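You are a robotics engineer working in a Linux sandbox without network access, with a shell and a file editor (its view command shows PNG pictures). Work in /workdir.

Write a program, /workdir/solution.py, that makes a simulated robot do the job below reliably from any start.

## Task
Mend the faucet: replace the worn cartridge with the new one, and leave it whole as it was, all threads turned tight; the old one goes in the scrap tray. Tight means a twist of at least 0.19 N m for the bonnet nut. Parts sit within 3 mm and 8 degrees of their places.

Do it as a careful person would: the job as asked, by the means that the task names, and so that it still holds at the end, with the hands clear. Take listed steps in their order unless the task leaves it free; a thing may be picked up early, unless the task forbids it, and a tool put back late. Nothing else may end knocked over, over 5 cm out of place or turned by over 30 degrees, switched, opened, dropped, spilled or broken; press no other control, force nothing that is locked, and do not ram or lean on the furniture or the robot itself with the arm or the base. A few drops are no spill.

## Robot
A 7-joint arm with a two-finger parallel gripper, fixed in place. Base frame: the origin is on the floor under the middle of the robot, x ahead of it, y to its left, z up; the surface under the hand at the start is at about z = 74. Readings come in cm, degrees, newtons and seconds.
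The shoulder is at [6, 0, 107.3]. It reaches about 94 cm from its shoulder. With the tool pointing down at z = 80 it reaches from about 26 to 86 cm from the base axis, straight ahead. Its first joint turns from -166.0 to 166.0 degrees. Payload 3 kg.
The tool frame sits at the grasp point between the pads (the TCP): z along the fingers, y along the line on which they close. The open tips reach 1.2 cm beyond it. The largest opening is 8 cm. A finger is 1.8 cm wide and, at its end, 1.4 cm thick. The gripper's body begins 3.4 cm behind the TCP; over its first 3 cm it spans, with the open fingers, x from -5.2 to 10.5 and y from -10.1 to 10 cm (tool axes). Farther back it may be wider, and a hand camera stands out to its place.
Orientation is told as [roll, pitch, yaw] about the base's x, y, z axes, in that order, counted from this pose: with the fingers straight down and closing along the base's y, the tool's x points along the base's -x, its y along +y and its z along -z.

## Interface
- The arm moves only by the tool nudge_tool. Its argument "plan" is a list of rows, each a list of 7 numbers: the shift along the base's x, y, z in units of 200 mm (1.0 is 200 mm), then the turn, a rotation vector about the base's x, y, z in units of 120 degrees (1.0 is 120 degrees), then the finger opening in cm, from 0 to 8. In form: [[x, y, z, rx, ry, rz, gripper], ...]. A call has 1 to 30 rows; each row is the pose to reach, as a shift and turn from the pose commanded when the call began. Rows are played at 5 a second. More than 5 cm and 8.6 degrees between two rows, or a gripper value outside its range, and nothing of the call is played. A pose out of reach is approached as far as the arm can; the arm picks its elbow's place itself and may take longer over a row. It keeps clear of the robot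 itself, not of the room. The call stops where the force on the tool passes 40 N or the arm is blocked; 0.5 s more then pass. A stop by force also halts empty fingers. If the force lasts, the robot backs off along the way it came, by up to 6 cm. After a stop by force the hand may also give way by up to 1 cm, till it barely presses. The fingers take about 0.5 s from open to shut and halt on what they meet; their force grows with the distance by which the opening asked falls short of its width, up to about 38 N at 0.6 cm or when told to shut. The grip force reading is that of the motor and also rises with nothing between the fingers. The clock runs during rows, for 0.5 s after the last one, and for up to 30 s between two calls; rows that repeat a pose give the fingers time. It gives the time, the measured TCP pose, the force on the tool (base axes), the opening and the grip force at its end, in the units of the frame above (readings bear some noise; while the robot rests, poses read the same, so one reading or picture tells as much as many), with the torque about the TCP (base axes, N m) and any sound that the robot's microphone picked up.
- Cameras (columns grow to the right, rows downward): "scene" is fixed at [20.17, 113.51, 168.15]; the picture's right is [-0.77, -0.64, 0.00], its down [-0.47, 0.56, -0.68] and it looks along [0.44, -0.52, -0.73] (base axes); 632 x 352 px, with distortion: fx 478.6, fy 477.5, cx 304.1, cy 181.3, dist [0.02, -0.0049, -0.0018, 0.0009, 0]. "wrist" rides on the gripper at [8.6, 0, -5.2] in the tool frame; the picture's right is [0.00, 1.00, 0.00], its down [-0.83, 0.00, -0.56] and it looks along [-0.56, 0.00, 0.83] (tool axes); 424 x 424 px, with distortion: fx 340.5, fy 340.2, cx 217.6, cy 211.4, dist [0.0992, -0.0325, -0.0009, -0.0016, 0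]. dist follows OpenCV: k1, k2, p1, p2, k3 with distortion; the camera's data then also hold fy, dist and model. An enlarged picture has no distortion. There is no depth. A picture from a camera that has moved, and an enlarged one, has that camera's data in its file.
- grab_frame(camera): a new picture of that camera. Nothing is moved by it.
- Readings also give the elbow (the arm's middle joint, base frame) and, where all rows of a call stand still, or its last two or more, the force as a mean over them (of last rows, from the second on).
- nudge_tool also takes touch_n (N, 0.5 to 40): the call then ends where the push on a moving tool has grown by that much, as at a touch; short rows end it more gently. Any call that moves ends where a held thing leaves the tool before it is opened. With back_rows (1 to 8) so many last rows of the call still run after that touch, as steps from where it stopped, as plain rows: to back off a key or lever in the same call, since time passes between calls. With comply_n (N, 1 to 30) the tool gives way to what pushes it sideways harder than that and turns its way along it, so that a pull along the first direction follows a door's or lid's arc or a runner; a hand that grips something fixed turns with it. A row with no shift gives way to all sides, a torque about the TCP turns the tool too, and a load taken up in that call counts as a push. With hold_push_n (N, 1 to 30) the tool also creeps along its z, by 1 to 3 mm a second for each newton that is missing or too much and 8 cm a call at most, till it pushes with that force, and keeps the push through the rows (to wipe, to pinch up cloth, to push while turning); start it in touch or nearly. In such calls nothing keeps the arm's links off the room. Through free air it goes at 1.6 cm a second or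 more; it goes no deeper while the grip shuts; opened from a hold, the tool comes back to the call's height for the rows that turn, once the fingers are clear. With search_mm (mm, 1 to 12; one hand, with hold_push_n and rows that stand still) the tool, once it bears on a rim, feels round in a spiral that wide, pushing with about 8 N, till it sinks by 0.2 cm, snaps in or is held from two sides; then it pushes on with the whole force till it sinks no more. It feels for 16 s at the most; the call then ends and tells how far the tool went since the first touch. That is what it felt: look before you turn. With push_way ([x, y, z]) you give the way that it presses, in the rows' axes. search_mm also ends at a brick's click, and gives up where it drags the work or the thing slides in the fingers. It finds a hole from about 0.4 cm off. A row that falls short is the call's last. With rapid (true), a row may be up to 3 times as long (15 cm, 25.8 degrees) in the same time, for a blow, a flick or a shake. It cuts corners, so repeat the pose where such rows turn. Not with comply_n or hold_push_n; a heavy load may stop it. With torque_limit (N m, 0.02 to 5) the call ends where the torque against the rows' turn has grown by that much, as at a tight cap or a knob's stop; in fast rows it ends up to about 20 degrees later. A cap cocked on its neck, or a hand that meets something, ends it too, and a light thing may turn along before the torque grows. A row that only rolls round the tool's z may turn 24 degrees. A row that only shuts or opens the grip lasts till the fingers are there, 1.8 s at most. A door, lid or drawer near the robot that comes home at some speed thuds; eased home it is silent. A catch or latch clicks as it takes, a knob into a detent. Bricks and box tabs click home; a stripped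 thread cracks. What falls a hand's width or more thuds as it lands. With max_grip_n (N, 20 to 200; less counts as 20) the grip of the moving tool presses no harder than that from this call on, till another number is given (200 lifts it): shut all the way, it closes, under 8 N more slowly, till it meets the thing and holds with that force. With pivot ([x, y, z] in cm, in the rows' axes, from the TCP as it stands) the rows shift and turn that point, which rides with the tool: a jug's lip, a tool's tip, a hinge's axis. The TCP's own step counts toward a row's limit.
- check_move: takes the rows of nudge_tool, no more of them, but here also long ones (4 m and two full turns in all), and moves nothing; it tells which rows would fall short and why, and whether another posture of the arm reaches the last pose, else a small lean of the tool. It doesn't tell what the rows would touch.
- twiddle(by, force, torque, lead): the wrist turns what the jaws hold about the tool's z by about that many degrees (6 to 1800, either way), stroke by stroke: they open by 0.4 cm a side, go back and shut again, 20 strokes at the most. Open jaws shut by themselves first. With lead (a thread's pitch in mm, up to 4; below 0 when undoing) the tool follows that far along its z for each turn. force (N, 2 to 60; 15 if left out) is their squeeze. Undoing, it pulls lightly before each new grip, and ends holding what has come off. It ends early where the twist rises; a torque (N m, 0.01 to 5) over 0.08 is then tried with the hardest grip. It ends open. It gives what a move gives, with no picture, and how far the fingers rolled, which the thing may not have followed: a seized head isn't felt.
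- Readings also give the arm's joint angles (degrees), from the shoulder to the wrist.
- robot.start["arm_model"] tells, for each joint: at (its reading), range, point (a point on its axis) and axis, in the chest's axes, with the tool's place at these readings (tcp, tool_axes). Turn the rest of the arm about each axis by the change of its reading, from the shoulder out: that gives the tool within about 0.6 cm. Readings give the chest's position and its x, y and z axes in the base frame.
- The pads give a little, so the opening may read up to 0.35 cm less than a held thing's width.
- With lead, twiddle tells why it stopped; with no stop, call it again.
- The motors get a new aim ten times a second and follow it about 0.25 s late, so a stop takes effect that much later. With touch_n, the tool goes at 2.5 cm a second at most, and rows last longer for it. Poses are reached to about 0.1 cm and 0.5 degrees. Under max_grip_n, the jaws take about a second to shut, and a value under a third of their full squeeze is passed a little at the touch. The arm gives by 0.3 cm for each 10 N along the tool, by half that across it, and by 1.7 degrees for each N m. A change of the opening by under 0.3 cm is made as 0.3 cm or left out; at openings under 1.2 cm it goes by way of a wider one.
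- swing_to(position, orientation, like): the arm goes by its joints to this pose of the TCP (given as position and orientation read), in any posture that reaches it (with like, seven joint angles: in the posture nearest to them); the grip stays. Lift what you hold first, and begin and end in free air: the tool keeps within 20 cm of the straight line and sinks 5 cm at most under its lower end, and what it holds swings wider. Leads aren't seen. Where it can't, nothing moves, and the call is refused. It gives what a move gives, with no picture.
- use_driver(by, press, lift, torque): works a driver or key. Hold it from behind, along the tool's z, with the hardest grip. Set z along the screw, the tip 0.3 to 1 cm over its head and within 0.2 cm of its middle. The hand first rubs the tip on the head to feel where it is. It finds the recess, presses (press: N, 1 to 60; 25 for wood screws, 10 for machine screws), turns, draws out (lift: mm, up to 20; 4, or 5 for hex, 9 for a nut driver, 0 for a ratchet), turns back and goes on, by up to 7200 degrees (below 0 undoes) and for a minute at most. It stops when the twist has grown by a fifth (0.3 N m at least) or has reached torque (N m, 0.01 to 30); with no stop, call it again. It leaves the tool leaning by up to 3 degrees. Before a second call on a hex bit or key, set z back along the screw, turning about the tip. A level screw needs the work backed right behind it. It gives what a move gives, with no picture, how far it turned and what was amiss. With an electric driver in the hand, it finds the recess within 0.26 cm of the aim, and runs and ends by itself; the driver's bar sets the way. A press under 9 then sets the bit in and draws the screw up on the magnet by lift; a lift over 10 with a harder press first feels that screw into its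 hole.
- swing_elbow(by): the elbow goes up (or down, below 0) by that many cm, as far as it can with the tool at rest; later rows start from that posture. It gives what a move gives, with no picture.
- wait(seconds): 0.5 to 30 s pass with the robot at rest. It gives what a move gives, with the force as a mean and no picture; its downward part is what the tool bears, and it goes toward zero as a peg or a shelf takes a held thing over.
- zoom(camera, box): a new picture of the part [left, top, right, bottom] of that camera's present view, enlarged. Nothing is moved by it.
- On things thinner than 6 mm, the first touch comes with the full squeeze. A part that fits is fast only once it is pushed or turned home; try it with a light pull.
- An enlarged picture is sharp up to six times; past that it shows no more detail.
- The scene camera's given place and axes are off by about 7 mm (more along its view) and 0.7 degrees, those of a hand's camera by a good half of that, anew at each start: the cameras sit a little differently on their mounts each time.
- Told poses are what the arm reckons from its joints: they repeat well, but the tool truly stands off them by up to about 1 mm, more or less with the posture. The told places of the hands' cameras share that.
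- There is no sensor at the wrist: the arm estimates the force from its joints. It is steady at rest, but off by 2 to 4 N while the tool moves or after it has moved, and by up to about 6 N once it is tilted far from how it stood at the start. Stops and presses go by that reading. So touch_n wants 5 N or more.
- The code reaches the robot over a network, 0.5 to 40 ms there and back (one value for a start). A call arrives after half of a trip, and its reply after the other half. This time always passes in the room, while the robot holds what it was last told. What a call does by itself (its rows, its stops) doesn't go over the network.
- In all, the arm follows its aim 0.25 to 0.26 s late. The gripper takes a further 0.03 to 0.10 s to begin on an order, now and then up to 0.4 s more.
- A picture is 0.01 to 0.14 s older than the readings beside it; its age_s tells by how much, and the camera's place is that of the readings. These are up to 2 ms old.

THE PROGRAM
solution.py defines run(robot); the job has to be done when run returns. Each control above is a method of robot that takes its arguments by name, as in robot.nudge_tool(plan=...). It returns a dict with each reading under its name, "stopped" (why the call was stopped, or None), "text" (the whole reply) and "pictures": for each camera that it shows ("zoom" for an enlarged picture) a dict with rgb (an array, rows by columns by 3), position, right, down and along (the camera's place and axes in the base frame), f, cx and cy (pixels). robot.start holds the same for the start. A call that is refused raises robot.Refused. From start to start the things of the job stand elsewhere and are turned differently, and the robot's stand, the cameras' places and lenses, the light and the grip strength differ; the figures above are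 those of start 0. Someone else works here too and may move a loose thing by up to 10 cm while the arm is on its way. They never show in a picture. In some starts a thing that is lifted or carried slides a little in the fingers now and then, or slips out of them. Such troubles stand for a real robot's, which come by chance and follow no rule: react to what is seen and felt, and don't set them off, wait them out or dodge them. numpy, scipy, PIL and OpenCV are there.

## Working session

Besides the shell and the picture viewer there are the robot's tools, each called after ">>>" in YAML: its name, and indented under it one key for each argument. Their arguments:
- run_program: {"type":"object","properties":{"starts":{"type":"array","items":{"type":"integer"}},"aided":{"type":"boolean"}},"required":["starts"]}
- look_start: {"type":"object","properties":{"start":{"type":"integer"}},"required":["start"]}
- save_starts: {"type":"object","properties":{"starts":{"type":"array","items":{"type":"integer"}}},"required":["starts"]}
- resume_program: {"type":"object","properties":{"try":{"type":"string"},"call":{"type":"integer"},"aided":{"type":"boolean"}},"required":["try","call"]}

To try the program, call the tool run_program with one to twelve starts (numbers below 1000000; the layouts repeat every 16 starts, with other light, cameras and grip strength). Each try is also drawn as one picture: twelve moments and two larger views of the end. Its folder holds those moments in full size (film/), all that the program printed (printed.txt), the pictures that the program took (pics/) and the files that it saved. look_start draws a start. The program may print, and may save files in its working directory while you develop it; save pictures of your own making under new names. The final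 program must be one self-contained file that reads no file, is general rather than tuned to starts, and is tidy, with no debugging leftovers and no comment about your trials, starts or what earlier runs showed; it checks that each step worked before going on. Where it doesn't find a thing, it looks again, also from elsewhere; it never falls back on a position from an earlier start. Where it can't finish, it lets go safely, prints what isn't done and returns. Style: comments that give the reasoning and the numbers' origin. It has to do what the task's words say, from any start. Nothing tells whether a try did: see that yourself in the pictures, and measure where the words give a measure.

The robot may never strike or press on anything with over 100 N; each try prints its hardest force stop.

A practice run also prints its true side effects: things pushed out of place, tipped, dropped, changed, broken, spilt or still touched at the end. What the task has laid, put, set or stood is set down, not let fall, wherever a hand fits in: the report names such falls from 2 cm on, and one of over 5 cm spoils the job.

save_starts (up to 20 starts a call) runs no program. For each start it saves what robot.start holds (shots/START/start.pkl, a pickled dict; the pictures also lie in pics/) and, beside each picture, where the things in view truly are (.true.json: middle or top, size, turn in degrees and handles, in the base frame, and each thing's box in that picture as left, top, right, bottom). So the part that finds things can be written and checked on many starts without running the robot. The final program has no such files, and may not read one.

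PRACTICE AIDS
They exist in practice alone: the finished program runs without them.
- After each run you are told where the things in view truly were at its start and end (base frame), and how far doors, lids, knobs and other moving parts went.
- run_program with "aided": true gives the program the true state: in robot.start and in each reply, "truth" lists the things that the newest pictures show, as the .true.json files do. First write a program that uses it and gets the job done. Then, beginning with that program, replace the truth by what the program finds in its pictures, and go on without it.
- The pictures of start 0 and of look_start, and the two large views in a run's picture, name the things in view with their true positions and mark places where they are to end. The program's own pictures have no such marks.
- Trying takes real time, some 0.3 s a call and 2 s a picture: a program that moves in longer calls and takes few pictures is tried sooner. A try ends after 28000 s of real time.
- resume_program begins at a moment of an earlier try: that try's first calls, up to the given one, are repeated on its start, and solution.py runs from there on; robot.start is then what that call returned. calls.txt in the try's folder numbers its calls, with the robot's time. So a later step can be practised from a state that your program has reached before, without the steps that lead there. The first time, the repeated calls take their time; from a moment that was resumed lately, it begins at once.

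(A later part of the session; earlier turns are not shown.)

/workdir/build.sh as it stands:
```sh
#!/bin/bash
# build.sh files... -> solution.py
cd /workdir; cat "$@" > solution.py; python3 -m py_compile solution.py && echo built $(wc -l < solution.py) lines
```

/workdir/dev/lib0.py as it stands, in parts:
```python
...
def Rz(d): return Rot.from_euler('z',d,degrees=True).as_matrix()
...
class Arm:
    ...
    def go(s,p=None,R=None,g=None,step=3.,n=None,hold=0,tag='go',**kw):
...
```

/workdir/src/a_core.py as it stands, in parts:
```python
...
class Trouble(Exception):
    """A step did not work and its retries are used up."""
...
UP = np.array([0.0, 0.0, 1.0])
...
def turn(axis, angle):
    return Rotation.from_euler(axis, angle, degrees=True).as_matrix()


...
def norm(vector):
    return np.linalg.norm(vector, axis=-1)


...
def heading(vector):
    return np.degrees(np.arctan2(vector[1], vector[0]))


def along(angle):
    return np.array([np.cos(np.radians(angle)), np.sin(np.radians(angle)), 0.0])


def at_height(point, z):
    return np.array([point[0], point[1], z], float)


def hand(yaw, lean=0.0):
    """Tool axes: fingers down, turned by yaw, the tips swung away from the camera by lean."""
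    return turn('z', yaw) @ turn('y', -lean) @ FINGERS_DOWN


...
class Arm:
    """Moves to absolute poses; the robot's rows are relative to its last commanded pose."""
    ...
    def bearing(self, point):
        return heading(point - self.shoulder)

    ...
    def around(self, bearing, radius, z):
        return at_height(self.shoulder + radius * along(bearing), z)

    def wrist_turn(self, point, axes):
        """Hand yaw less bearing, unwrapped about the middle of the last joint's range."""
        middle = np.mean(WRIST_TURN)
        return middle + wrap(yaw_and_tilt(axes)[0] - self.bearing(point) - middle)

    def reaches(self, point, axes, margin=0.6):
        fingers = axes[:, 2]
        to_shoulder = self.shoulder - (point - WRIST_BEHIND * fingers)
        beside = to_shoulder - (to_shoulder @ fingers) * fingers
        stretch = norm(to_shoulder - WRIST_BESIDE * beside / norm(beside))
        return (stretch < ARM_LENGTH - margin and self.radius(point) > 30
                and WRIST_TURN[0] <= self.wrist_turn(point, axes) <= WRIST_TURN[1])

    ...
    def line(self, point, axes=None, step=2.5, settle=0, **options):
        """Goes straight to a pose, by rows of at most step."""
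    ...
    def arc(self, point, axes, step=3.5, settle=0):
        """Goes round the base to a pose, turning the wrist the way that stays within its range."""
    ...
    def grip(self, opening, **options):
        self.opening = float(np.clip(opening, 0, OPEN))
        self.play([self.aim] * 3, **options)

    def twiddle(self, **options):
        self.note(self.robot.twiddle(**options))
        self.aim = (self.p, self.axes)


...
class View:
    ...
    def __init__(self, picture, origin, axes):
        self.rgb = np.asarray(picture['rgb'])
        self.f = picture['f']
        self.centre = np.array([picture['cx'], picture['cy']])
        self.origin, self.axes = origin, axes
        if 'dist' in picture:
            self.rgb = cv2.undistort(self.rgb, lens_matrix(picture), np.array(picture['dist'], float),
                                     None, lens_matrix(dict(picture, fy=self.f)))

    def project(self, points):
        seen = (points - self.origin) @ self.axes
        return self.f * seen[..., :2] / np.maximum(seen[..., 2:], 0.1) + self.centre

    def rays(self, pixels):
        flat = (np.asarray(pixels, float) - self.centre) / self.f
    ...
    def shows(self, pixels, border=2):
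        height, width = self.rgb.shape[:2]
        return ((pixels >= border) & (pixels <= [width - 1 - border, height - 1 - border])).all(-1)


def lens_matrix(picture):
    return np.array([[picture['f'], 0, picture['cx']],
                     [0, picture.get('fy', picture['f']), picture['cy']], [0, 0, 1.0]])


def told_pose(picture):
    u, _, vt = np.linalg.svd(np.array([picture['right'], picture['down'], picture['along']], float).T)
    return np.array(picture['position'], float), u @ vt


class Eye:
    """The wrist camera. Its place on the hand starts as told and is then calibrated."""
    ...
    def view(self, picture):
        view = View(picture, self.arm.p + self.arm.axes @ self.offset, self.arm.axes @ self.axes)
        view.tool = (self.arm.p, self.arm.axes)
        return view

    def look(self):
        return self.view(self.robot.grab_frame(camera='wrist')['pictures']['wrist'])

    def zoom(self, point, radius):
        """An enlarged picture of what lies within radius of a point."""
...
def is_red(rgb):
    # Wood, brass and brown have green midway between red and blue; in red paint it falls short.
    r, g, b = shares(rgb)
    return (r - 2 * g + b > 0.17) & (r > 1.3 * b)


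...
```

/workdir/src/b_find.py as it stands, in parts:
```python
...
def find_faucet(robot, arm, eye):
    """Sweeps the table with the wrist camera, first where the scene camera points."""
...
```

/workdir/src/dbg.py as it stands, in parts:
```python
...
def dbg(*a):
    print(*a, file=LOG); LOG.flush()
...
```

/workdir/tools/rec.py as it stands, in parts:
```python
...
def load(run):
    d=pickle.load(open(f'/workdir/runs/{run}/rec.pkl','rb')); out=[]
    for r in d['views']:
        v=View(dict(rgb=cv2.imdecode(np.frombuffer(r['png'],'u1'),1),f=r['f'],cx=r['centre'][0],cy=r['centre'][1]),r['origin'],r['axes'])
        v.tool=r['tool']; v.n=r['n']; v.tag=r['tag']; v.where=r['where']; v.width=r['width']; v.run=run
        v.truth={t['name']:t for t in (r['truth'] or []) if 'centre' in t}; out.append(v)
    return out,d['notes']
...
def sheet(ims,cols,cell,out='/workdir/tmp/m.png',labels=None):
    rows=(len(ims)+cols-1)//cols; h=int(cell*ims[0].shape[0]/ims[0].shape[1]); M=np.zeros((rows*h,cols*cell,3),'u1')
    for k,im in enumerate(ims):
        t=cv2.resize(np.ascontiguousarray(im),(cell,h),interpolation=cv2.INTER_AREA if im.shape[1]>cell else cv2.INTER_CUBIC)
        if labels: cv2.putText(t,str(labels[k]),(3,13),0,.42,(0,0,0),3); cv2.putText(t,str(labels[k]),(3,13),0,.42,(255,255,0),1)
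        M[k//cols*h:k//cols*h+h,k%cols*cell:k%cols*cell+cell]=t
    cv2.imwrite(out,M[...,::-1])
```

View /workdir/tmp/m.png

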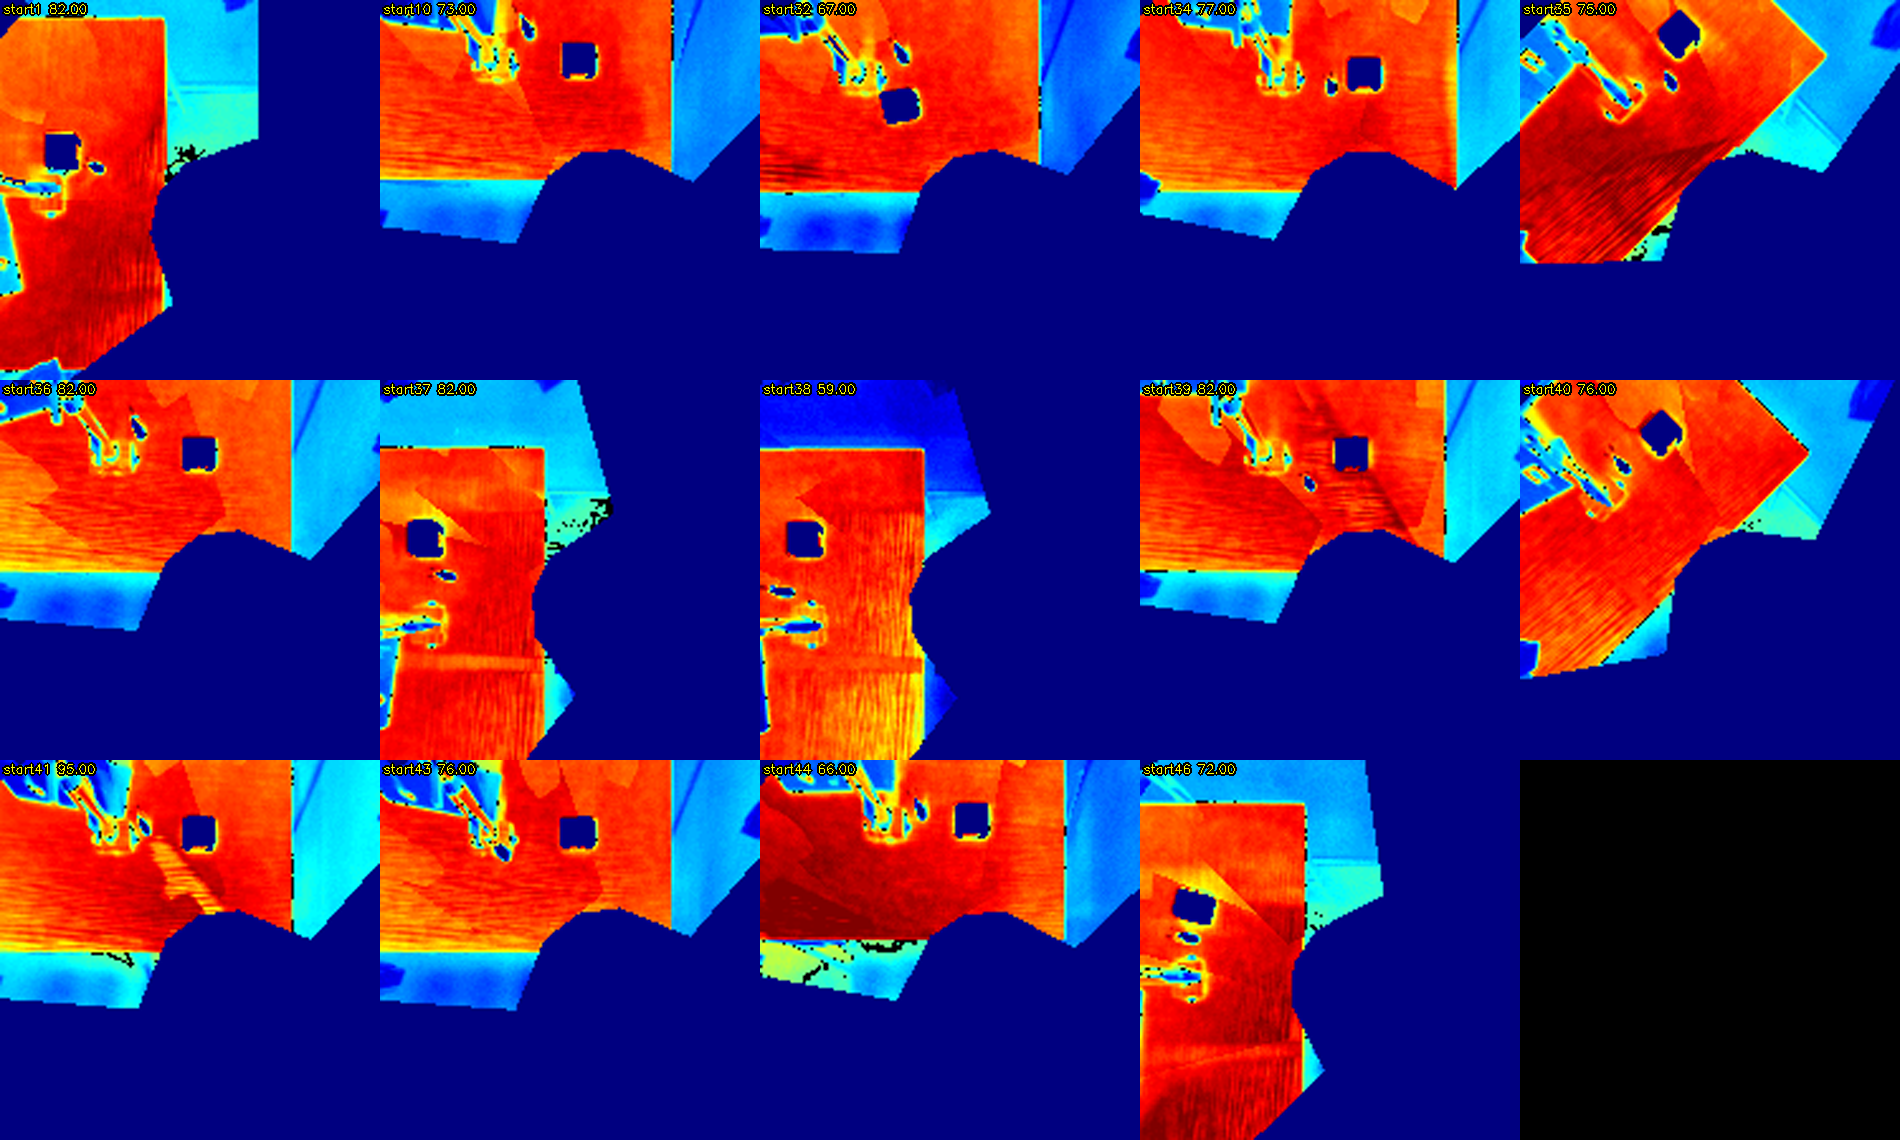

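```bash
cd /workdir && python3 - <<'E'
s=open('src/a_core.py').read()
old=s[s.index("        if 'dist' in picture:\n"):s.index("    def project(self")]
new='''        if 'dist' in picture:
            self.f *= 1.04      # crops the border that undistorting leaves empty
            lens, pinhole = (np.array([[fx, 0, self.centre[0]], [0, fy, self.centre[1]], [0, 0, 1]])
                             for fx, fy in ((picture['f'], picture['fy']), (self.f, self.f)))
            maps = cv2.initUndistortRectifyMap(lens, np.array(picture['dist'], float), None, pinhole,
                                               self.rgb.shape[1::-1], cv2.CV_32FC1)
            self.rgb = cv2.remap(self.rgb, *maps, cv2.INTER_LINEAR, borderMode=cv2.BORDER_REPLICATE)

'''
s=s.replace(old,new)
old=s[s.index("def lens_matrix"):s.index("def told_pose")]
s=s.replace(old,'''def sample(image, pixels):
    """The image's values at any array of sub-pixel places."""
    flat = np.asarray(pixels, np.float32).reshape(-1, 2)
    padded = np.zeros((-(-len(flat) // 1024) * 1024, 2), np.float32)    # remap wants short rows
    padded[:len(flat)] = flat
    values = cv2.remap(image, padded.reshape(-1, 1024, 2), None, cv2.INTER_LINEAR)
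    return values.reshape(len(padded), -1)[:len(flat)].reshape(pixels.shape[:-1] + image.shape[2:])


''')
open('src/a_core.py','w').write(s)
E
cat > src/c_table.py <<'E'


# ---------------------------------------------------------- room on the table

def distance_to_segment(points, a, b):
    """Distance seen from above."""
    points, a, b = points[..., :2], a[:2], b[:2]
    share = np.clip((points - a) @ (b - a) / max((b - a) @ (b - a), 1e-9), 0, 1)
    return norm(points - a - share[..., None] * (b - a))


def bare_wood(view, cells):
    """Red less blue at the cells (NaN where unseen). Wood keeps this difference in sun and shade."""
    pixels = view.project(cells)
    colours = sample(cv2.GaussianBlur(view.rgb, (0, 0), 1.5), pixels).astype(np.float32)
    warmth = np.where(is_red(colours), 0, colours[..., 0] - colours[..., 2])
    return np.where(view.shows(pixels), warmth, np.nan)


class TableMap:
    """A 1 cm grid round the robot that tells how much bare table surrounds each cell."""

    def __init__(self, arm, views, level):
        steps = np.arange(-100.0, 101.0)
        self.cells = at_height(arm.shoulder, level) + np.stack(np.meshgrid(steps, steps, [0.0], indexing='ij'), -1)[:, :, 0]
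        warmth = np.array([bare_wood(view, self.cells) for view in views])
        # Most of what the views show is table. Floor and paper stay under two thirds of its warmth.
        bare = np.nan_to_num(warmth).max(0) > 0.68 * np.nanmedian(warmth)
        bare = cv2.medianBlur(bare.astype(np.uint8), 3)
        self.room = cv2.distanceTransform(bare, cv2.DIST_L2, 5)

    def room_at(self, points):
        index = np.clip(np.rint(points[..., :2] - self.cells[0, 0, :2]), 0, len(self.room) - 1).astype(int)
        return self.room[index[..., 0], index[..., 1]]


def hand_points(opening):
    """Points on the hand's outside, in tool axes."""
    def box(xs, ys, zs):
        return np.stack(np.meshgrid(xs, ys, zs), -1).reshape(-1, 3)
    half = opening / 2
    return np.vstack([
        box(np.linspace(-3.0, 3.0, 5), np.linspace(-10.1, 10.1, 15), [-3.4, -9.0]),     # body
        box(np.linspace(-5.2, 10.5, 12), [-1.7, 0, 1.7], [-3.4, -7.0]),                 # camera and its bracket
        box([-5.5, 5.5], [-4, 0, 4], [-12.0, -18.0]),                                   # wrist
        box([-0.9, 0.9], [-half - 1.4, -half, half, half + 1.4], [1.2]),                # finger tips
        box([-1.1, 1.1], [-half - 2.6, half + 2.6], [-1.5])])                           # knuckles


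def clearance(points, obstacles):
    """The least gap between points and obstacles, given as (end, end, radius, top)."""
    return min(np.maximum(distance_to_segment(points, a, b) - radius, points[:, 2] - top).min()
               for a, b, radius, top in obstacles)
E
cat > src/x_run2.py <<'E'
PARTS = dict(
 handle=dict(t='faucet handle', h=2.7, grip=1.9, seat=17.9, w=4.0, meet=19.9, r=2.0),
 dome=dict(t='trim dome', h=6.4, grip=5.2, seat=11.5, w=5.4, meet=16.3, r=2.75),
 limit=dict(t='limit ring', h=.8, grip=1.35, seat=17.1, w=2.2, meet=19.9, r=1.15),
 nut=dict(t='bonnet nut', h=4.7, grip=5.1, seat=11.6, w=4.7, meet=15.9, r=2.4),
 ring=dict(t='pressure ring', h=.8, grip=1.5, seat=15.1, w=3.6, meet=17.1, r=1.85),
 worn=dict(t='worn cartridge', h=8.2, grip=5.0, seat=11.7, w=2.3, meet=13.0, r=2.0),
 new=dict(t='new cartridge', h=8.2, grip=5.0, seat=11.7, w=2.3, meet=13.0, r=2.0))
def run(robot):
    arm = Arm(robot); eye = Eye(robot, arm)
    sq = find_faucet(robot, arm, eye); NOTES['squares'] = sq
    spout = heading(sq[1]-sq[0]) + 90; U = along(spout); table = sq[:,2].mean() - 20.79
    F = at_height(sq.mean(0) - .93*U, table); psi = spout + 180
    NOTES.update(F=F, psi=psi)
    b = arm.bearing(F); NOTES['tag'] = 'survey'; views = []
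    for sw in (30, 0, -30, -60):
        arm.arc(arm.around(b + sw, 36, 112), hand(b + sw), settle=1); views.append(eye.look())
    M = TableMap(arm, views, table)
    HI = table + 26
    def foot(k):
        t = TRUTH[PARTS[k]['t']]; c = np.array(t['centre']); 
        if k == 'handle': c = c - 3.6*along(t['yaw']-90)
        return at_height(c, t['foot_top_z'][0])
    tall = {'faucet': (F, F, 2.75, table+20), 'spout': (F, F+12.5*U, 1.8, table+12), 'new': (foot('new'), foot('new'), 2, table+8.2)}
    def spot(k):
        C = M.cells.reshape(-1,3); r = norm((C-arm.shoulder)[:,:2]); C = C[(r>38)&(r<70)]
        gap = np.min([distance_to_segment(C,a,b)-rr for a,b,rr,_ in tall.values()],0)
        room = M.room_at(C)
        if k == 'handle':
            gap = np.minimum(gap, 4+np.min([distance_to_segment(C+8*U,a,b)-rr for a,b,rr,_ in tall.values()],0)); room = np.minimum(room, 4+M.room_at(C+8*U))
        s = np.minimum(gap,13.5)+np.minimum(room,11)-.05*norm(C-F)
        return C[np.argmax(s)]
    def shot(tag, P=None, r=None):
        NOTES['tag'] = tag
        return eye.look() if P is None else eye.zoom(P, r)
    def held(tag): shot(tag, arm.p + arm.axes@[0,0,2.0], 4.6)
    def chk(ok):
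        if not ok:
            print('STOP', NOTES['tag'], arm.stopped, arm.p, arm.width)
            for i in range(2):
                arm.grip(8); arm.line(at_height(arm.p, HI)); shot('lost'); robot.grab_frame(camera='scene')
            raise Trouble('stop')
    def down(z, fine, touch=7):
        if arm.aim[0][2] > z + fine + .05: 
            if not arm.line(at_height(arm.aim[0], z+fine), step=.5, touch_n=touch): return False
        return arm.line(at_height(arm.aim[0], z), step=.15, touch_n=touch)
    where = {}
    for k in ('handle','dome','limit','nut','ring','worn'):
        P = PARTS[k]; g = min(8, P['w']+2.2); arm.opening = g
        chk(arm.arc(at_height(F, HI), hand(psi), settle=2))
        shot('faucet:'+k, F+UP*(P['seat']+P['h']/2), 4.6)
        chk(down(table+P['seat']+P['grip'], 0)); arm.line(arm.aim[0])
        held('around:'+k)
        if k == 'nut':
            for i in range(3):
                arm.twiddle(by=-1800, lead=-1.5)
                if arm.stopped: break
        arm.grip(0); held('gripped:'+k)
        chk(arm.line(at_height(arm.aim[0], HI), step=1.5))
        if k == 'nut': chk(arm.arc(at_height(F, HI), hand(psi)))
        held('held:'+k)
        if k == 'worn':
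            S = at_height(TRUTH['scrap tray']['centre'], table+.4); yaw = arm.bearing(S)
            chk(arm.arc(at_height(S-10*along(yaw), HI), hand(yaw), settle=1)); shot('tray')
            S = at_height(TRUTH['scrap tray']['centre'], table+.4)
            S = S - along(yaw)*np.clip(arm.radius(S)-77.5,0,2.5)
        else: S = spot(k); yaw = psi
        where[k] = (S, yaw)
        tall[k] = (S, S+(8*U if k=='handle' else 0), P['r'], table+P['h'])
        chk(arm.arc(at_height(S, HI-2), hand(yaw))); chk(arm.line(at_height(S, S[2]+P['grip']+2))); held('carried:'+k)
        down(S[2]+P['grip']-.6, 1.2, 6); dbg('   set', k, arm.p[2]-S[2])
        arm.grip(g); arm.line(at_height(arm.aim[0], table+11), settle=2); shot('parked:'+k, S+UP*P['h']/2, 4.6); arm.line(at_height(arm.aim[0], HI-2))
    arm.opening = 8
    for y in (psi, psi+90):
        arm.arc(at_height(F, table+22), hand(y), settle=2); shot('seat', F+UP*12.5, 3.5)
    arm.line(at_height(F, HI))
    where['new'] = (foot('new'), arm.bearing(foot('new')))
    for k in ('new','ring','nut','limit','dome','handle'):
        P = PARTS[k]; g = min(8, P['w']+2.2); arm.opening = g; S, yaw = where[k]; tall.pop(k)
        arm.arc(at_height(S-7*along(yaw), HI), hand(yaw), settle=1); shot('wide:'+k)
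        for it in range(3):
            S = foot(k)
            if k == 'handle': yaw = TRUTH[P['t']]['yaw']+90
            best = None
            for lean in (0, 20, -20, 30, -30):
                for dy in ([0] if k == 'handle' else range(-180,180,15)):
                    R = hand(yaw+dy, lean); p = S+UP*P['grip']
                    if not (arm.reaches(p, R) and arm.reaches(at_height(p, table+22), R)): continue
                    c = min(1.5, clearance(p+hand_points(g)@R.T, tall.values())); s = c*100-abs(lean)-abs(dy)*.02
                    if best is None or s > best[0]: best = (s, R, c, lean, dy)
            R = best[1]; dbg('   grasp', k, best[2:])
            arm.arc(at_height(S, HI-3), R); arm.line(at_height(S, table+11), settle=2); shot('near:'+k, S+UP*P['h']/2, max(P['h']*.6, P['r']*1.7)); shot('nearfull:'+k)
            if norm(foot(k)-S) > .3: print('MOVED', k, foot(k)-S); arm.line(at_height(S, HI-3)); continue
            chk(down(table+P['grip'], 0)); held('low:'+k)
            if norm(foot(k)-S) > .3: print('MOVED LOW', k, foot(k)-S); arm.line(at_height(S, HI-3)); continue
            break
        arm.grip(0); held('taken:'+k)
        R0 = arm.axes
        chk(arm.line(at_height(arm.aim[0], HI-2), step=2))
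        if k == 'new':
            d = psi + 90 - TRUTH[P['t']]['yaw']
            R = min((turn('z', d+e)@R for e in (0,180)), key=lambda R: abs(arm.wrist_turn(F,R)-10))
        else: R = hand(psi)
        chk(arm.arc(at_height(F, HI), R, settle=2)); held('over:'+k)
        chk(arm.line(at_height(F, table+P['meet']+P['grip']+1), settle=2)); held('close:'+k)
        goal = table+P['seat']+P['grip']
        down(goal-(.5 if k!='nut' else 0), 9, 7)
        if k == 'dome': arm.line(at_height(arm.aim[0], goal-1), step=.15, touch_n=25)
        print(k, 'seated %.2f' % (arm.p[2]-goal), end='; ')
        if k == 'nut':
            for i in range(4):
                arm.twiddle(by=720, lead=1.5, torque=.3)
                if arm.stopped: break
        arm.grip(g); held('let:'+k); arm.line(at_height(arm.aim[0], HI)); arm.arc(at_height(F, HI), hand(psi), settle=2)
        shot('done:'+k, F+UP*(P['seat']+P['h']/2), 4.6)
    arm.arc(arm.around(b, 45, 112), hand(b))
E
./build.sh src/a_core.py src/b_find.py src/c_table.py src/x_run2.py src/dbg.py
```

```text
built 605 lines
```

>>> run_program:
  starts: [48]
  aided: true

```text
start 48: the program ran to its end; ended at 691 s after 304 calls; force stops 0; side effects: none; picture: runs/022_start48/film.png
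truly, at the start (base frame, cm): new cartridge middle [73.1, 33.8, 78.1], turned 94.0 degrees; faucet handle middle [61.4, 50.0, 93.2], turned -90.0 degrees; trim dome middle [65.0, 50.0, 88.7], turned -90.0 degrees; scrap tray top [53.7, 34.6, 74.4], turned 100.0 degrees
truly, at the end (base frame, cm): faucet handle middle [61.4, 50.0, 93.3], turned -90.0 degrees; trim dome middle [65.0, 50.0, 88.8], turned -89.0 degrees; worn cartridge middle [53.7, 34.8, 78.5], turned -54.0 degrees; scrap tray top [53.7, 34.6, 74.4], turned 100.0 degrees; scrap tray middle [53.7, 34.6, 75.5], turned 100.0 degrees
new seated -0.01; ring seated -0.02; nut seated 0.45; limit seated -0.01; dome seated 0.04; handle seated 0.24;
```

```bash
cd /workdir; grep -n "" runs/022_start48/log.txt | sed -n '/twiddle/,$p' | grep -E "twiddle|STOP|heard|set |grasp" | cut -c1-260; tail -42 runs/022_start48/log.txt | cut -c1-230
```

```text
132:101 twiddle {'by': -1800, 'lead': -1.5} t 189.1 p [65.02, 49.91, 90.87] o [0.2, -0.5, -109.3] F [-1.0, -0.3, 0.2] Tz -0.13 w 7.14 0.0  fingers rolled: -791.0 | strokes: 6
134:102 twiddle {'by': -1800, 'lead': -1.5} t 256.2 p [64.92, 50.07, 91.0] o [0.0, 0.8, 121.9] F [0.2, -1.6, 0.9] Tz -0.01 w 7.07 0.0  fingers rolled: -411.0 | strokes: 6
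136:103 twiddle {'by': -1800, 'lead': -1.5} t 336.9 p [65.07, 49.86, 91.25] o [0.1, 0.2, 121.4] F [-0.9, -1.3, 0.1] Tz -0.05 w 7.07 0.0  fingers rolled: -360.0 | strokes: 10
151:113 line<down {'touch_n': 6} t 351.1 p [38.97, 27.01, 79.39] o [0.1, 0.1, 0.1] F [-1.9, -1.7, 1.7] Tz 0.02 w 4.67 40.3 STOP stopped in row 5: the force on the tool changed by as much as was asked; th 
153:   set nut 5.472661612938666
176:132 line<down {'touch_n': 6} t 376.2 p [51.06, 15.98, 75.42] o [0.0, 0.0, -0.3] F [-0.5, -1.8, 1.8] Tz -0.04 w 3.57 40.8 STOP stopped in row 6: the force on the tool changed by as much as was asked; th 
178:   set ring 1.5026616129386667
205:153 line<down {'touch_n': 6} t 402.6 p [53.7, 34.68, 79.33] o [0.0, 0.1, 36.0] F [-0.2, -0.7, 1.9] Tz 0.03 w 2.28 40.9 STOP stopped in row 9: the force on the tool changed by as much as was asked; th 
207:   set worn 5.012661612938658
219:   grasp new (1.5, 0, 0)
239:179 line<down {'touch_n': 7} t 435.3 p [65.01, 49.86, 90.61] o [-0.2, -0.2, 22.6] F [-0.3, -1.4, 1.7] Tz 0.0 w 2.28 41.4 STOP stopped in row 19: the force on the tool changed by as much as was asked; t 
248:   grasp ring (1.5, 0, 0)
269:202 line<down {'touch_n': 7} t 467.0 p [65.11, 49.9, 90.5] o [0.1, 0.0, -0.1] F [-0.1, -1.7, 3.4] Tz -0.05 w 3.57 41.3 STOP stopped in row 4: the force on the tool changed by as much as was asked; th 
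278:   grasp nut (1.5, 0, 0)
299:225 line<down {'touch_n': 7} t 497.9 p [64.98, 49.89, 91.07] o [0.1, 0.0, -0.1] F [-0.4, -1.2, 1.4] Tz -0.08 w 4.67 41.4 STOP stopped in row 16: the force on the tool changed by as much as was asked; t 
301:226 twiddle {'by': 720, 'lead': 1.5, 'torque': 0.3} t 549.7 p [65.13, 49.9, 90.89] o [0.0, 0.0, -0.5] F [0.0, -1.0, 1.3] Tz 0.01 w 7.11 0.1  fingers rolled: 720.0 | strokes: 5
303:227 twiddle {'by': 720, 'lead': 1.5, 'torque': 0.3} t 589.3 p [65.08, 49.91, 90.88] o [-0.2, 0.0, 35.0] F [-1.0, -2.5, 0.7] Tz -0.06 w 7.07 0.0 STOP the twist at the wrist rose to the torque asked for fingers rolled: 360.0 | strokes: 4 | stopped: the twist
312:   grasp limit (1.5, 0, 0)
333:250 line<down {'touch_n': 7} t 621.1 p [65.07, 49.87, 92.36] o [-0.2, -0.1, 0.0] F [0.6, -2.6, 1.2] Tz -0.04 w 2.2 40.5 STOP stopped in row 9: the force on the tool changed by as much as was asked; th 
342:   grasp dome (1.5, 0, 0)
365:274 line<down {'touch_n': 7} t 653.0 p [65.08, 49.92, 90.73] o [0.0, 0.2, -0.3] F [-1.3, -0.7, 2.1] Tz -0.04 w 5.4 40.3 STOP stopped in row 2: the force on the tool changed by as much as was asked; th 
377:   grasp handle (1.5, 0, 0)
398:298 line<down {'touch_n': 7} t 684.7 p [65.15, 49.88, 93.96] o [0.2, -0.1, -0.3] F [0.1, -1.8, 2.4] Tz -0.11 w 3.99 41.1 STOP stopped in row 4: the force on the tool changed by as much as was asked; th 
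         T trim dome [65.1, 50.0, 88.8] yaw -90.0 tilt 1
275 line {'touch_n': 25} t 655.1 p [65.09, 49.93, 90.66] o [0.0, 0.0, -0.3] F [-5.4, -4.3, 17.6] Tz -0.05 w 5.4 40.9  
         T trim dome [65.1, 50.0, 88.8] yaw -90.0 tilt 1
276 grip  t 656.9 p [65.14, 50.01, 90.59] o [0.0, 0.1, -0.3] F [-0.5, -1.0, 0.0] Tz -0.12 w 7.6 0.1  
         T trim dome [65.0, 50.0, 88.8] yaw -89.0 tilt 0
277 zoom<shot<held zoom {'camera': 'wrist', 'box': [65, 119, 371, 424]}
278 line  t 658.3 p [64.99, 49.93, 98.76] o [0.0, 0.2, -0.3] F [0.1, -2.2, 0.9] Tz -0.08 w 7.6 0.0  
279 arc  t 659.4 p [65.11, 49.85, 99.98] o [0.4, -0.2, 0.2] F [-0.4, -2.3, -0.5] Tz -0.08 w 7.6 0.1  
280 zoom<shot zoom {'camera': 'wrist', 'box': [130, 78, 304, 253]}
281 arc  t 662.4 p [34.01, 60.05, 99.97] o [0.4, -0.3, 0.2] F [0.9, -2.1, 0.4] Tz -0.07 w 6.19 0.0  
282 look<shot grab_frame {'camera': 'wrist'}
   grasp handle (1.5, 0, 0)
283 arc  t 663.5 p [41.07, 60.13, 96.96] o [0.4, -0.1, 0.2] F [-0.8, -1.2, 1.0] Tz -0.06 w 6.19 0.0  
284 line  t 665.5 p [41.03, 60.09, 84.98] o [0.2, 0.0, 0.2] F [0.6, -0.9, 0.8] Tz -0.01 w 6.19 0.0  
285 zoom<shot zoom {'camera': 'wrist', 'box': [147, 112, 287, 252]}
286 look<shot grab_frame {'camera': 'wrist'}
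287 line<down {'touch_n': 7} t 669.9 p [41.06, 60.13, 75.85] o [0.2, -0.1, 0.2] F [-0.2, -1.4, 0.4] Tz -0.02 w 6.19 0.0  
288 line<down {'touch_n': 7} t 670.6 p [41.06, 60.13, 75.87] o [0.2, -0.1, 0.2] F [-0.2, -1.4, 0.3] Tz -0.02 w 6.19 0.0  
289 zoom<shot<held zoom {'camera': 'wrist', 'box': [65, 119, 371, 424]}
290 grip  t 672.0 p [41.07, 60.12, 75.87] o [0.2, -0.1, 0.2] F [-0.1, -1.2, 0.3] Tz -0.03 w 3.99 40.6  
         T faucet handle [37.3, 60.2, 75.3] yaw -90.0 tilt 1
291 zoom<shot<held zoom {'camera': 'wrist', 'box': [65, 119, 371, 424]}
292 line  t 675.0 p [41.04, 60.05, 97.88] o [0.1, 0.0, 0.2] F [1.0, -1.4, -1.3] Tz -0.05 w 3.99 40.7  
         T faucet handle [37.3, 60.1, 97.4] yaw -90.0 tilt 1
293 arc  t 677.5 p [65.11, 49.82, 99.93] o [0.2, -0.1, 0.2] F [-1.1, -1.4, -0.9] Tz -0.09 w 3.99 40.8  
         T faucet handle [61.4, 49.9, 99.4] yaw -90.0 tilt 1
294 zoom<shot<held zoom {'camera': 'wrist', 'box': [65, 119, 371, 424]}
295 line  t 678.9 p [65.15, 49.89, 96.78] o [0.2, -0.1, 0.2] F [-0.7, -2.5, 0.2] Tz 0.04 w 3.99 40.7  
         T faucet handle [61.4, 50.0, 96.3] yaw -90.0 tilt 1
296 zoom<shot<held zoom {'camera': 'wrist', 'box': [65, 119, 371, 424]}
297 line<down {'touch_n': 7} t 683.4 p [65.14, 49.86, 93.96] o [0.2, -0.1, 0.2] F [-0.3, -2.0, 2.7] Tz -0.11 w 3.99 41.1  
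         T faucet handle [61.4, 49.9, 93.4] yaw -90.0 tilt 1
298 line<down {'touch_n': 7} t 684.7 p [65.15, 49.88, 93.96] o [0.2, -0.1, -0.3] F [0.1, -1.8, 2.4] Tz -0.11 w 3.99 41.1 STOP stopped in row 4: the force on the tool changed by as much as was asked; th 
         T faucet handle [61.4, 50.0, 93.4] yaw -90.0 tilt 1
299 grip  t 685.8 p [65.09, 49.95, 93.95] o [0.2, -0.1, -0.3] F [0.4, -1.8, 1.7] Tz -0.09 w 6.19 0.1  
         T faucet handle [61.4, 50.0, 93.3] yaw -90.0 tilt 3
300 zoom<shot<held zoom {'camera': 'wrist', 'box': [65, 119, 371, 424]}
301 line  t 687.0 p [65.05, 49.86, 99.87] o [0.2, -0.1, -0.3] F [0.1, -1.8, 0.0] Tz -0.17 w 6.19 0.2  
302 arc  t 688.1 p [64.99, 49.95, 99.88] o [-0.2, 0.2, -0.3] F [0.5, -1.9, -0.1] Tz -0.14 w 6.19 0.0  
303 zoom<shot zoom {'camera': 'wrist', 'box': [107, 109, 327, 330]}
304 arc  t 690.8 p [40.23, 29.07, 111.9] o [-0.1, -0.1, 40.3] F [1.4, -1.5, 0.6] Tz -0.11 w 6.19 0.1  
cpu 2.878456635
```

```bash
cd /workdir; cat > tmp/s.py <<'E'
exec(open('/workdir/tools/rec.py').read())
V,N=load(sys.argv[1]); V=[v for v in V if ':' in v.tag or v.tag in('seat','tray','lost')]
print(len(V))
sheet([v.rgb for v in V[:40]],8,240,labels=[v.tag for v in V[:40]])
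sheet([v.rgb for v in V[40:]],9,215,out='tmp/m2.png',labels=[v.tag for v in V[40:]])
E
python3 tmp/s.py 022_start48
```

```text
93
```

View /workdir/tmp/m.png

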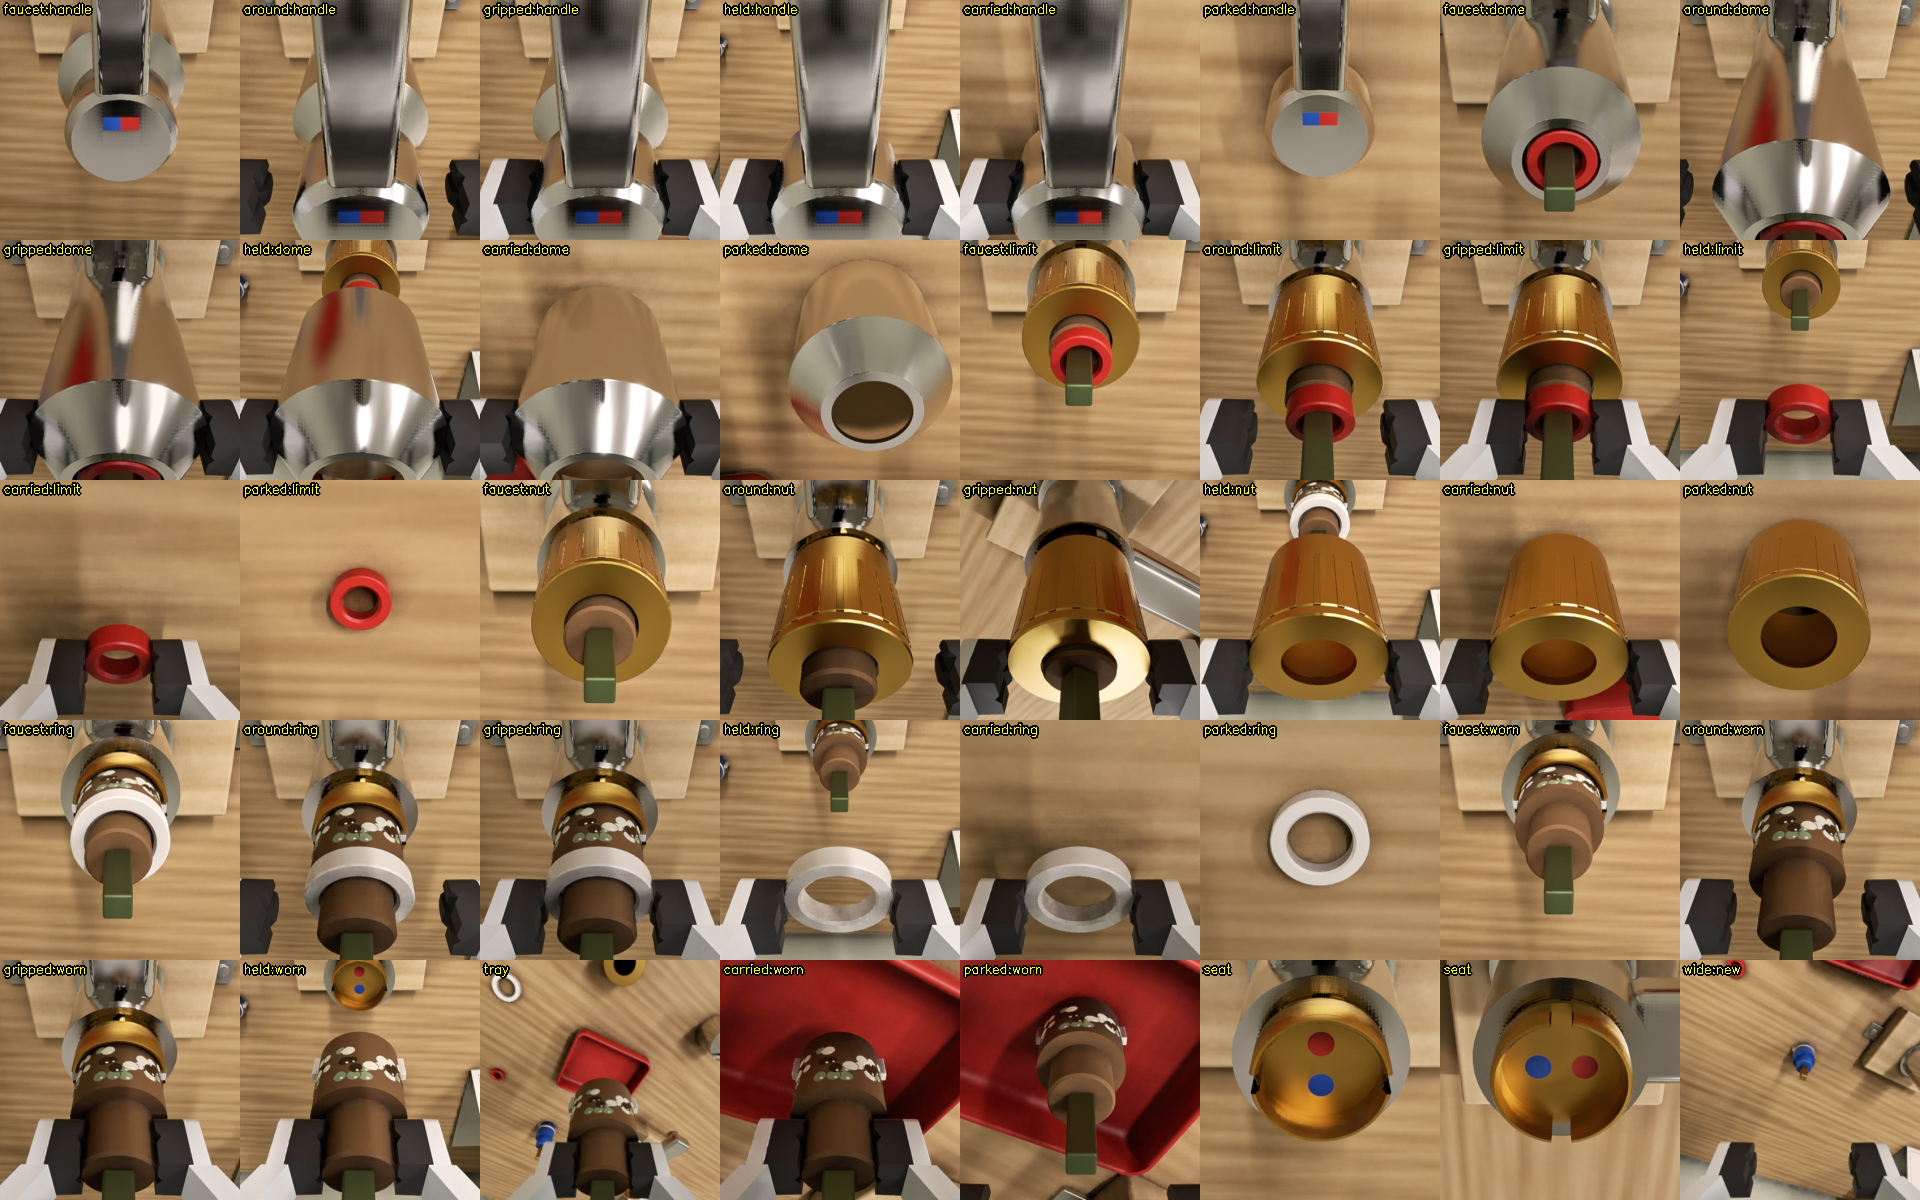

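View /workdir/tmp/m2.png

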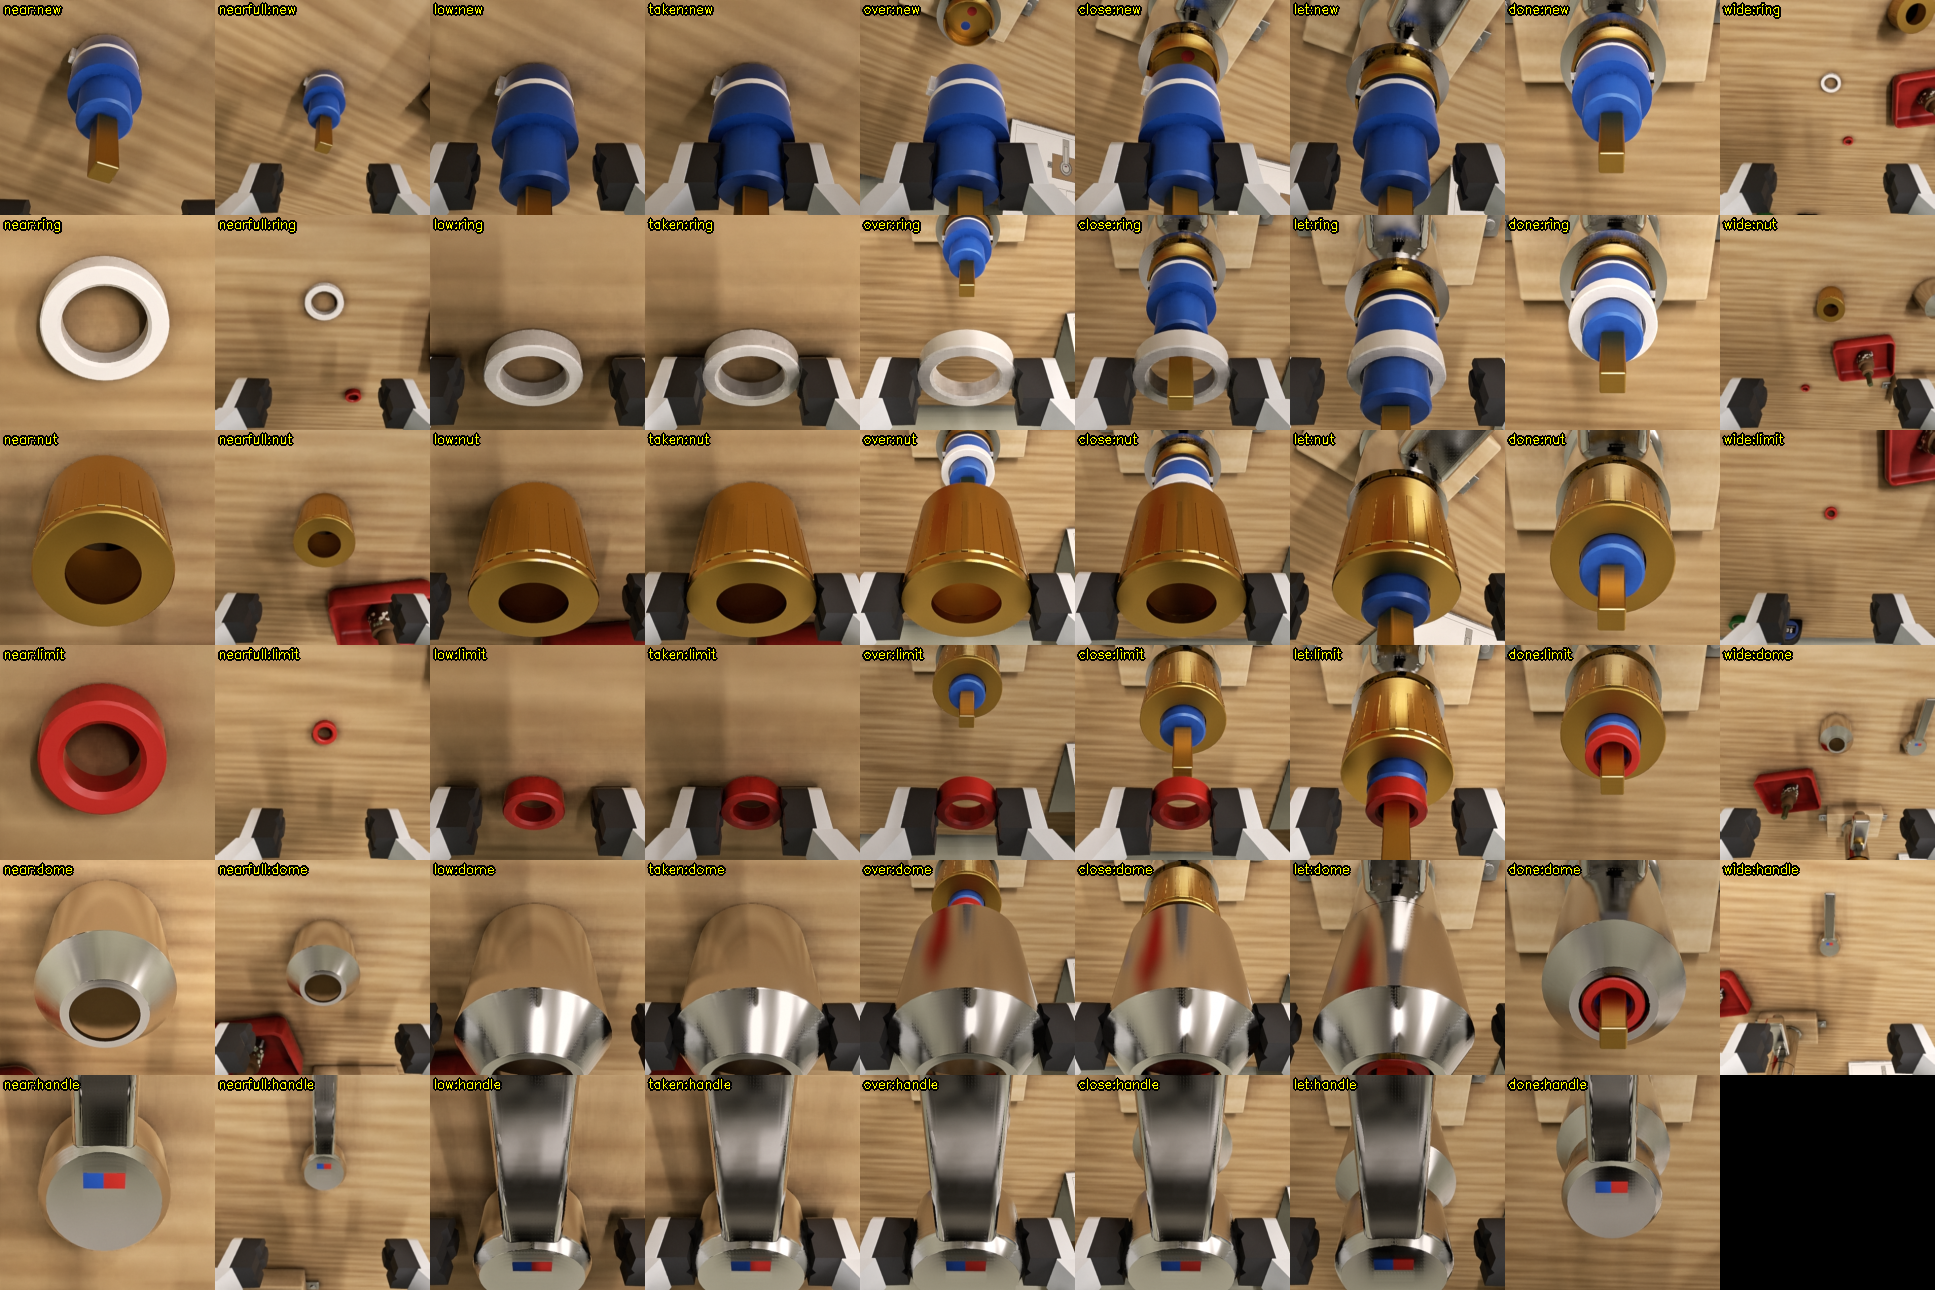

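```bash
cd /workdir; grep -n twiddle runs/022_start48/calls.txt | head -3; sed -n 97,104p runs/022_start48/calls.txt | cut -c1-150; cat > dev/e2.py <<'E'
def run(robot):
    a=Arm(robot); a.g=6.9
    out=[]
    def log(tag,r):
        a.r=r; return r
    a.log=log
    def st(tag):
        r=a.r; h=[l for l in r['text'].split('\n') if l.startswith('heard')]
        out.append('%s yaw%.0f z%.2f T%.2f F%.0f,%.0f,%.0f %s%s'%(tag,r['orientation'][2],r['position'][2],r['wrist_torque'][2],*r['contact_force'],'S' if r['stopped'] else '',h or ''))
    def tw(d,n=None,**kw): a.go(a.p+[0,0,d/360*.15*kw.pop('lead',1)],Rz(d)@a.R,n=n,**kw)
    tw(-10,lead=0); st('open-'); tw(10,lead=0); st('open+')
    a.grip(0); st('grip')
    for i in range(8): tw(4); st('u')
    tw(30); st('u30'); tw(-30); st('b30')
    for i in range(16): tw(-4); st('t')
    a.grip(6.9); st('open'); tw(-8,lead=0); st('open-'); tw(40,lead=0); st('open+'); a.grip(0); st('grip')
    for i in range(10): tw(4); st('u')
    print(a.r['grasp_force']); print('\n'.join(out))
E
cat dev/lib0.py dev/e2.py > solution.py
```

```text
101:101 189.1 s twiddle
102:102 256.2 s twiddle
103:103 336.9 s twiddle
97 124.1 s nudge_tool
98 124.8 s nudge_tool
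99 125.6 s nudge_tool
100 125.6 s zoom
101 189.1 s twiddle
102 256.2 s twiddle
103 336.9 s twiddle
104 338.2 s nudge_tool
```

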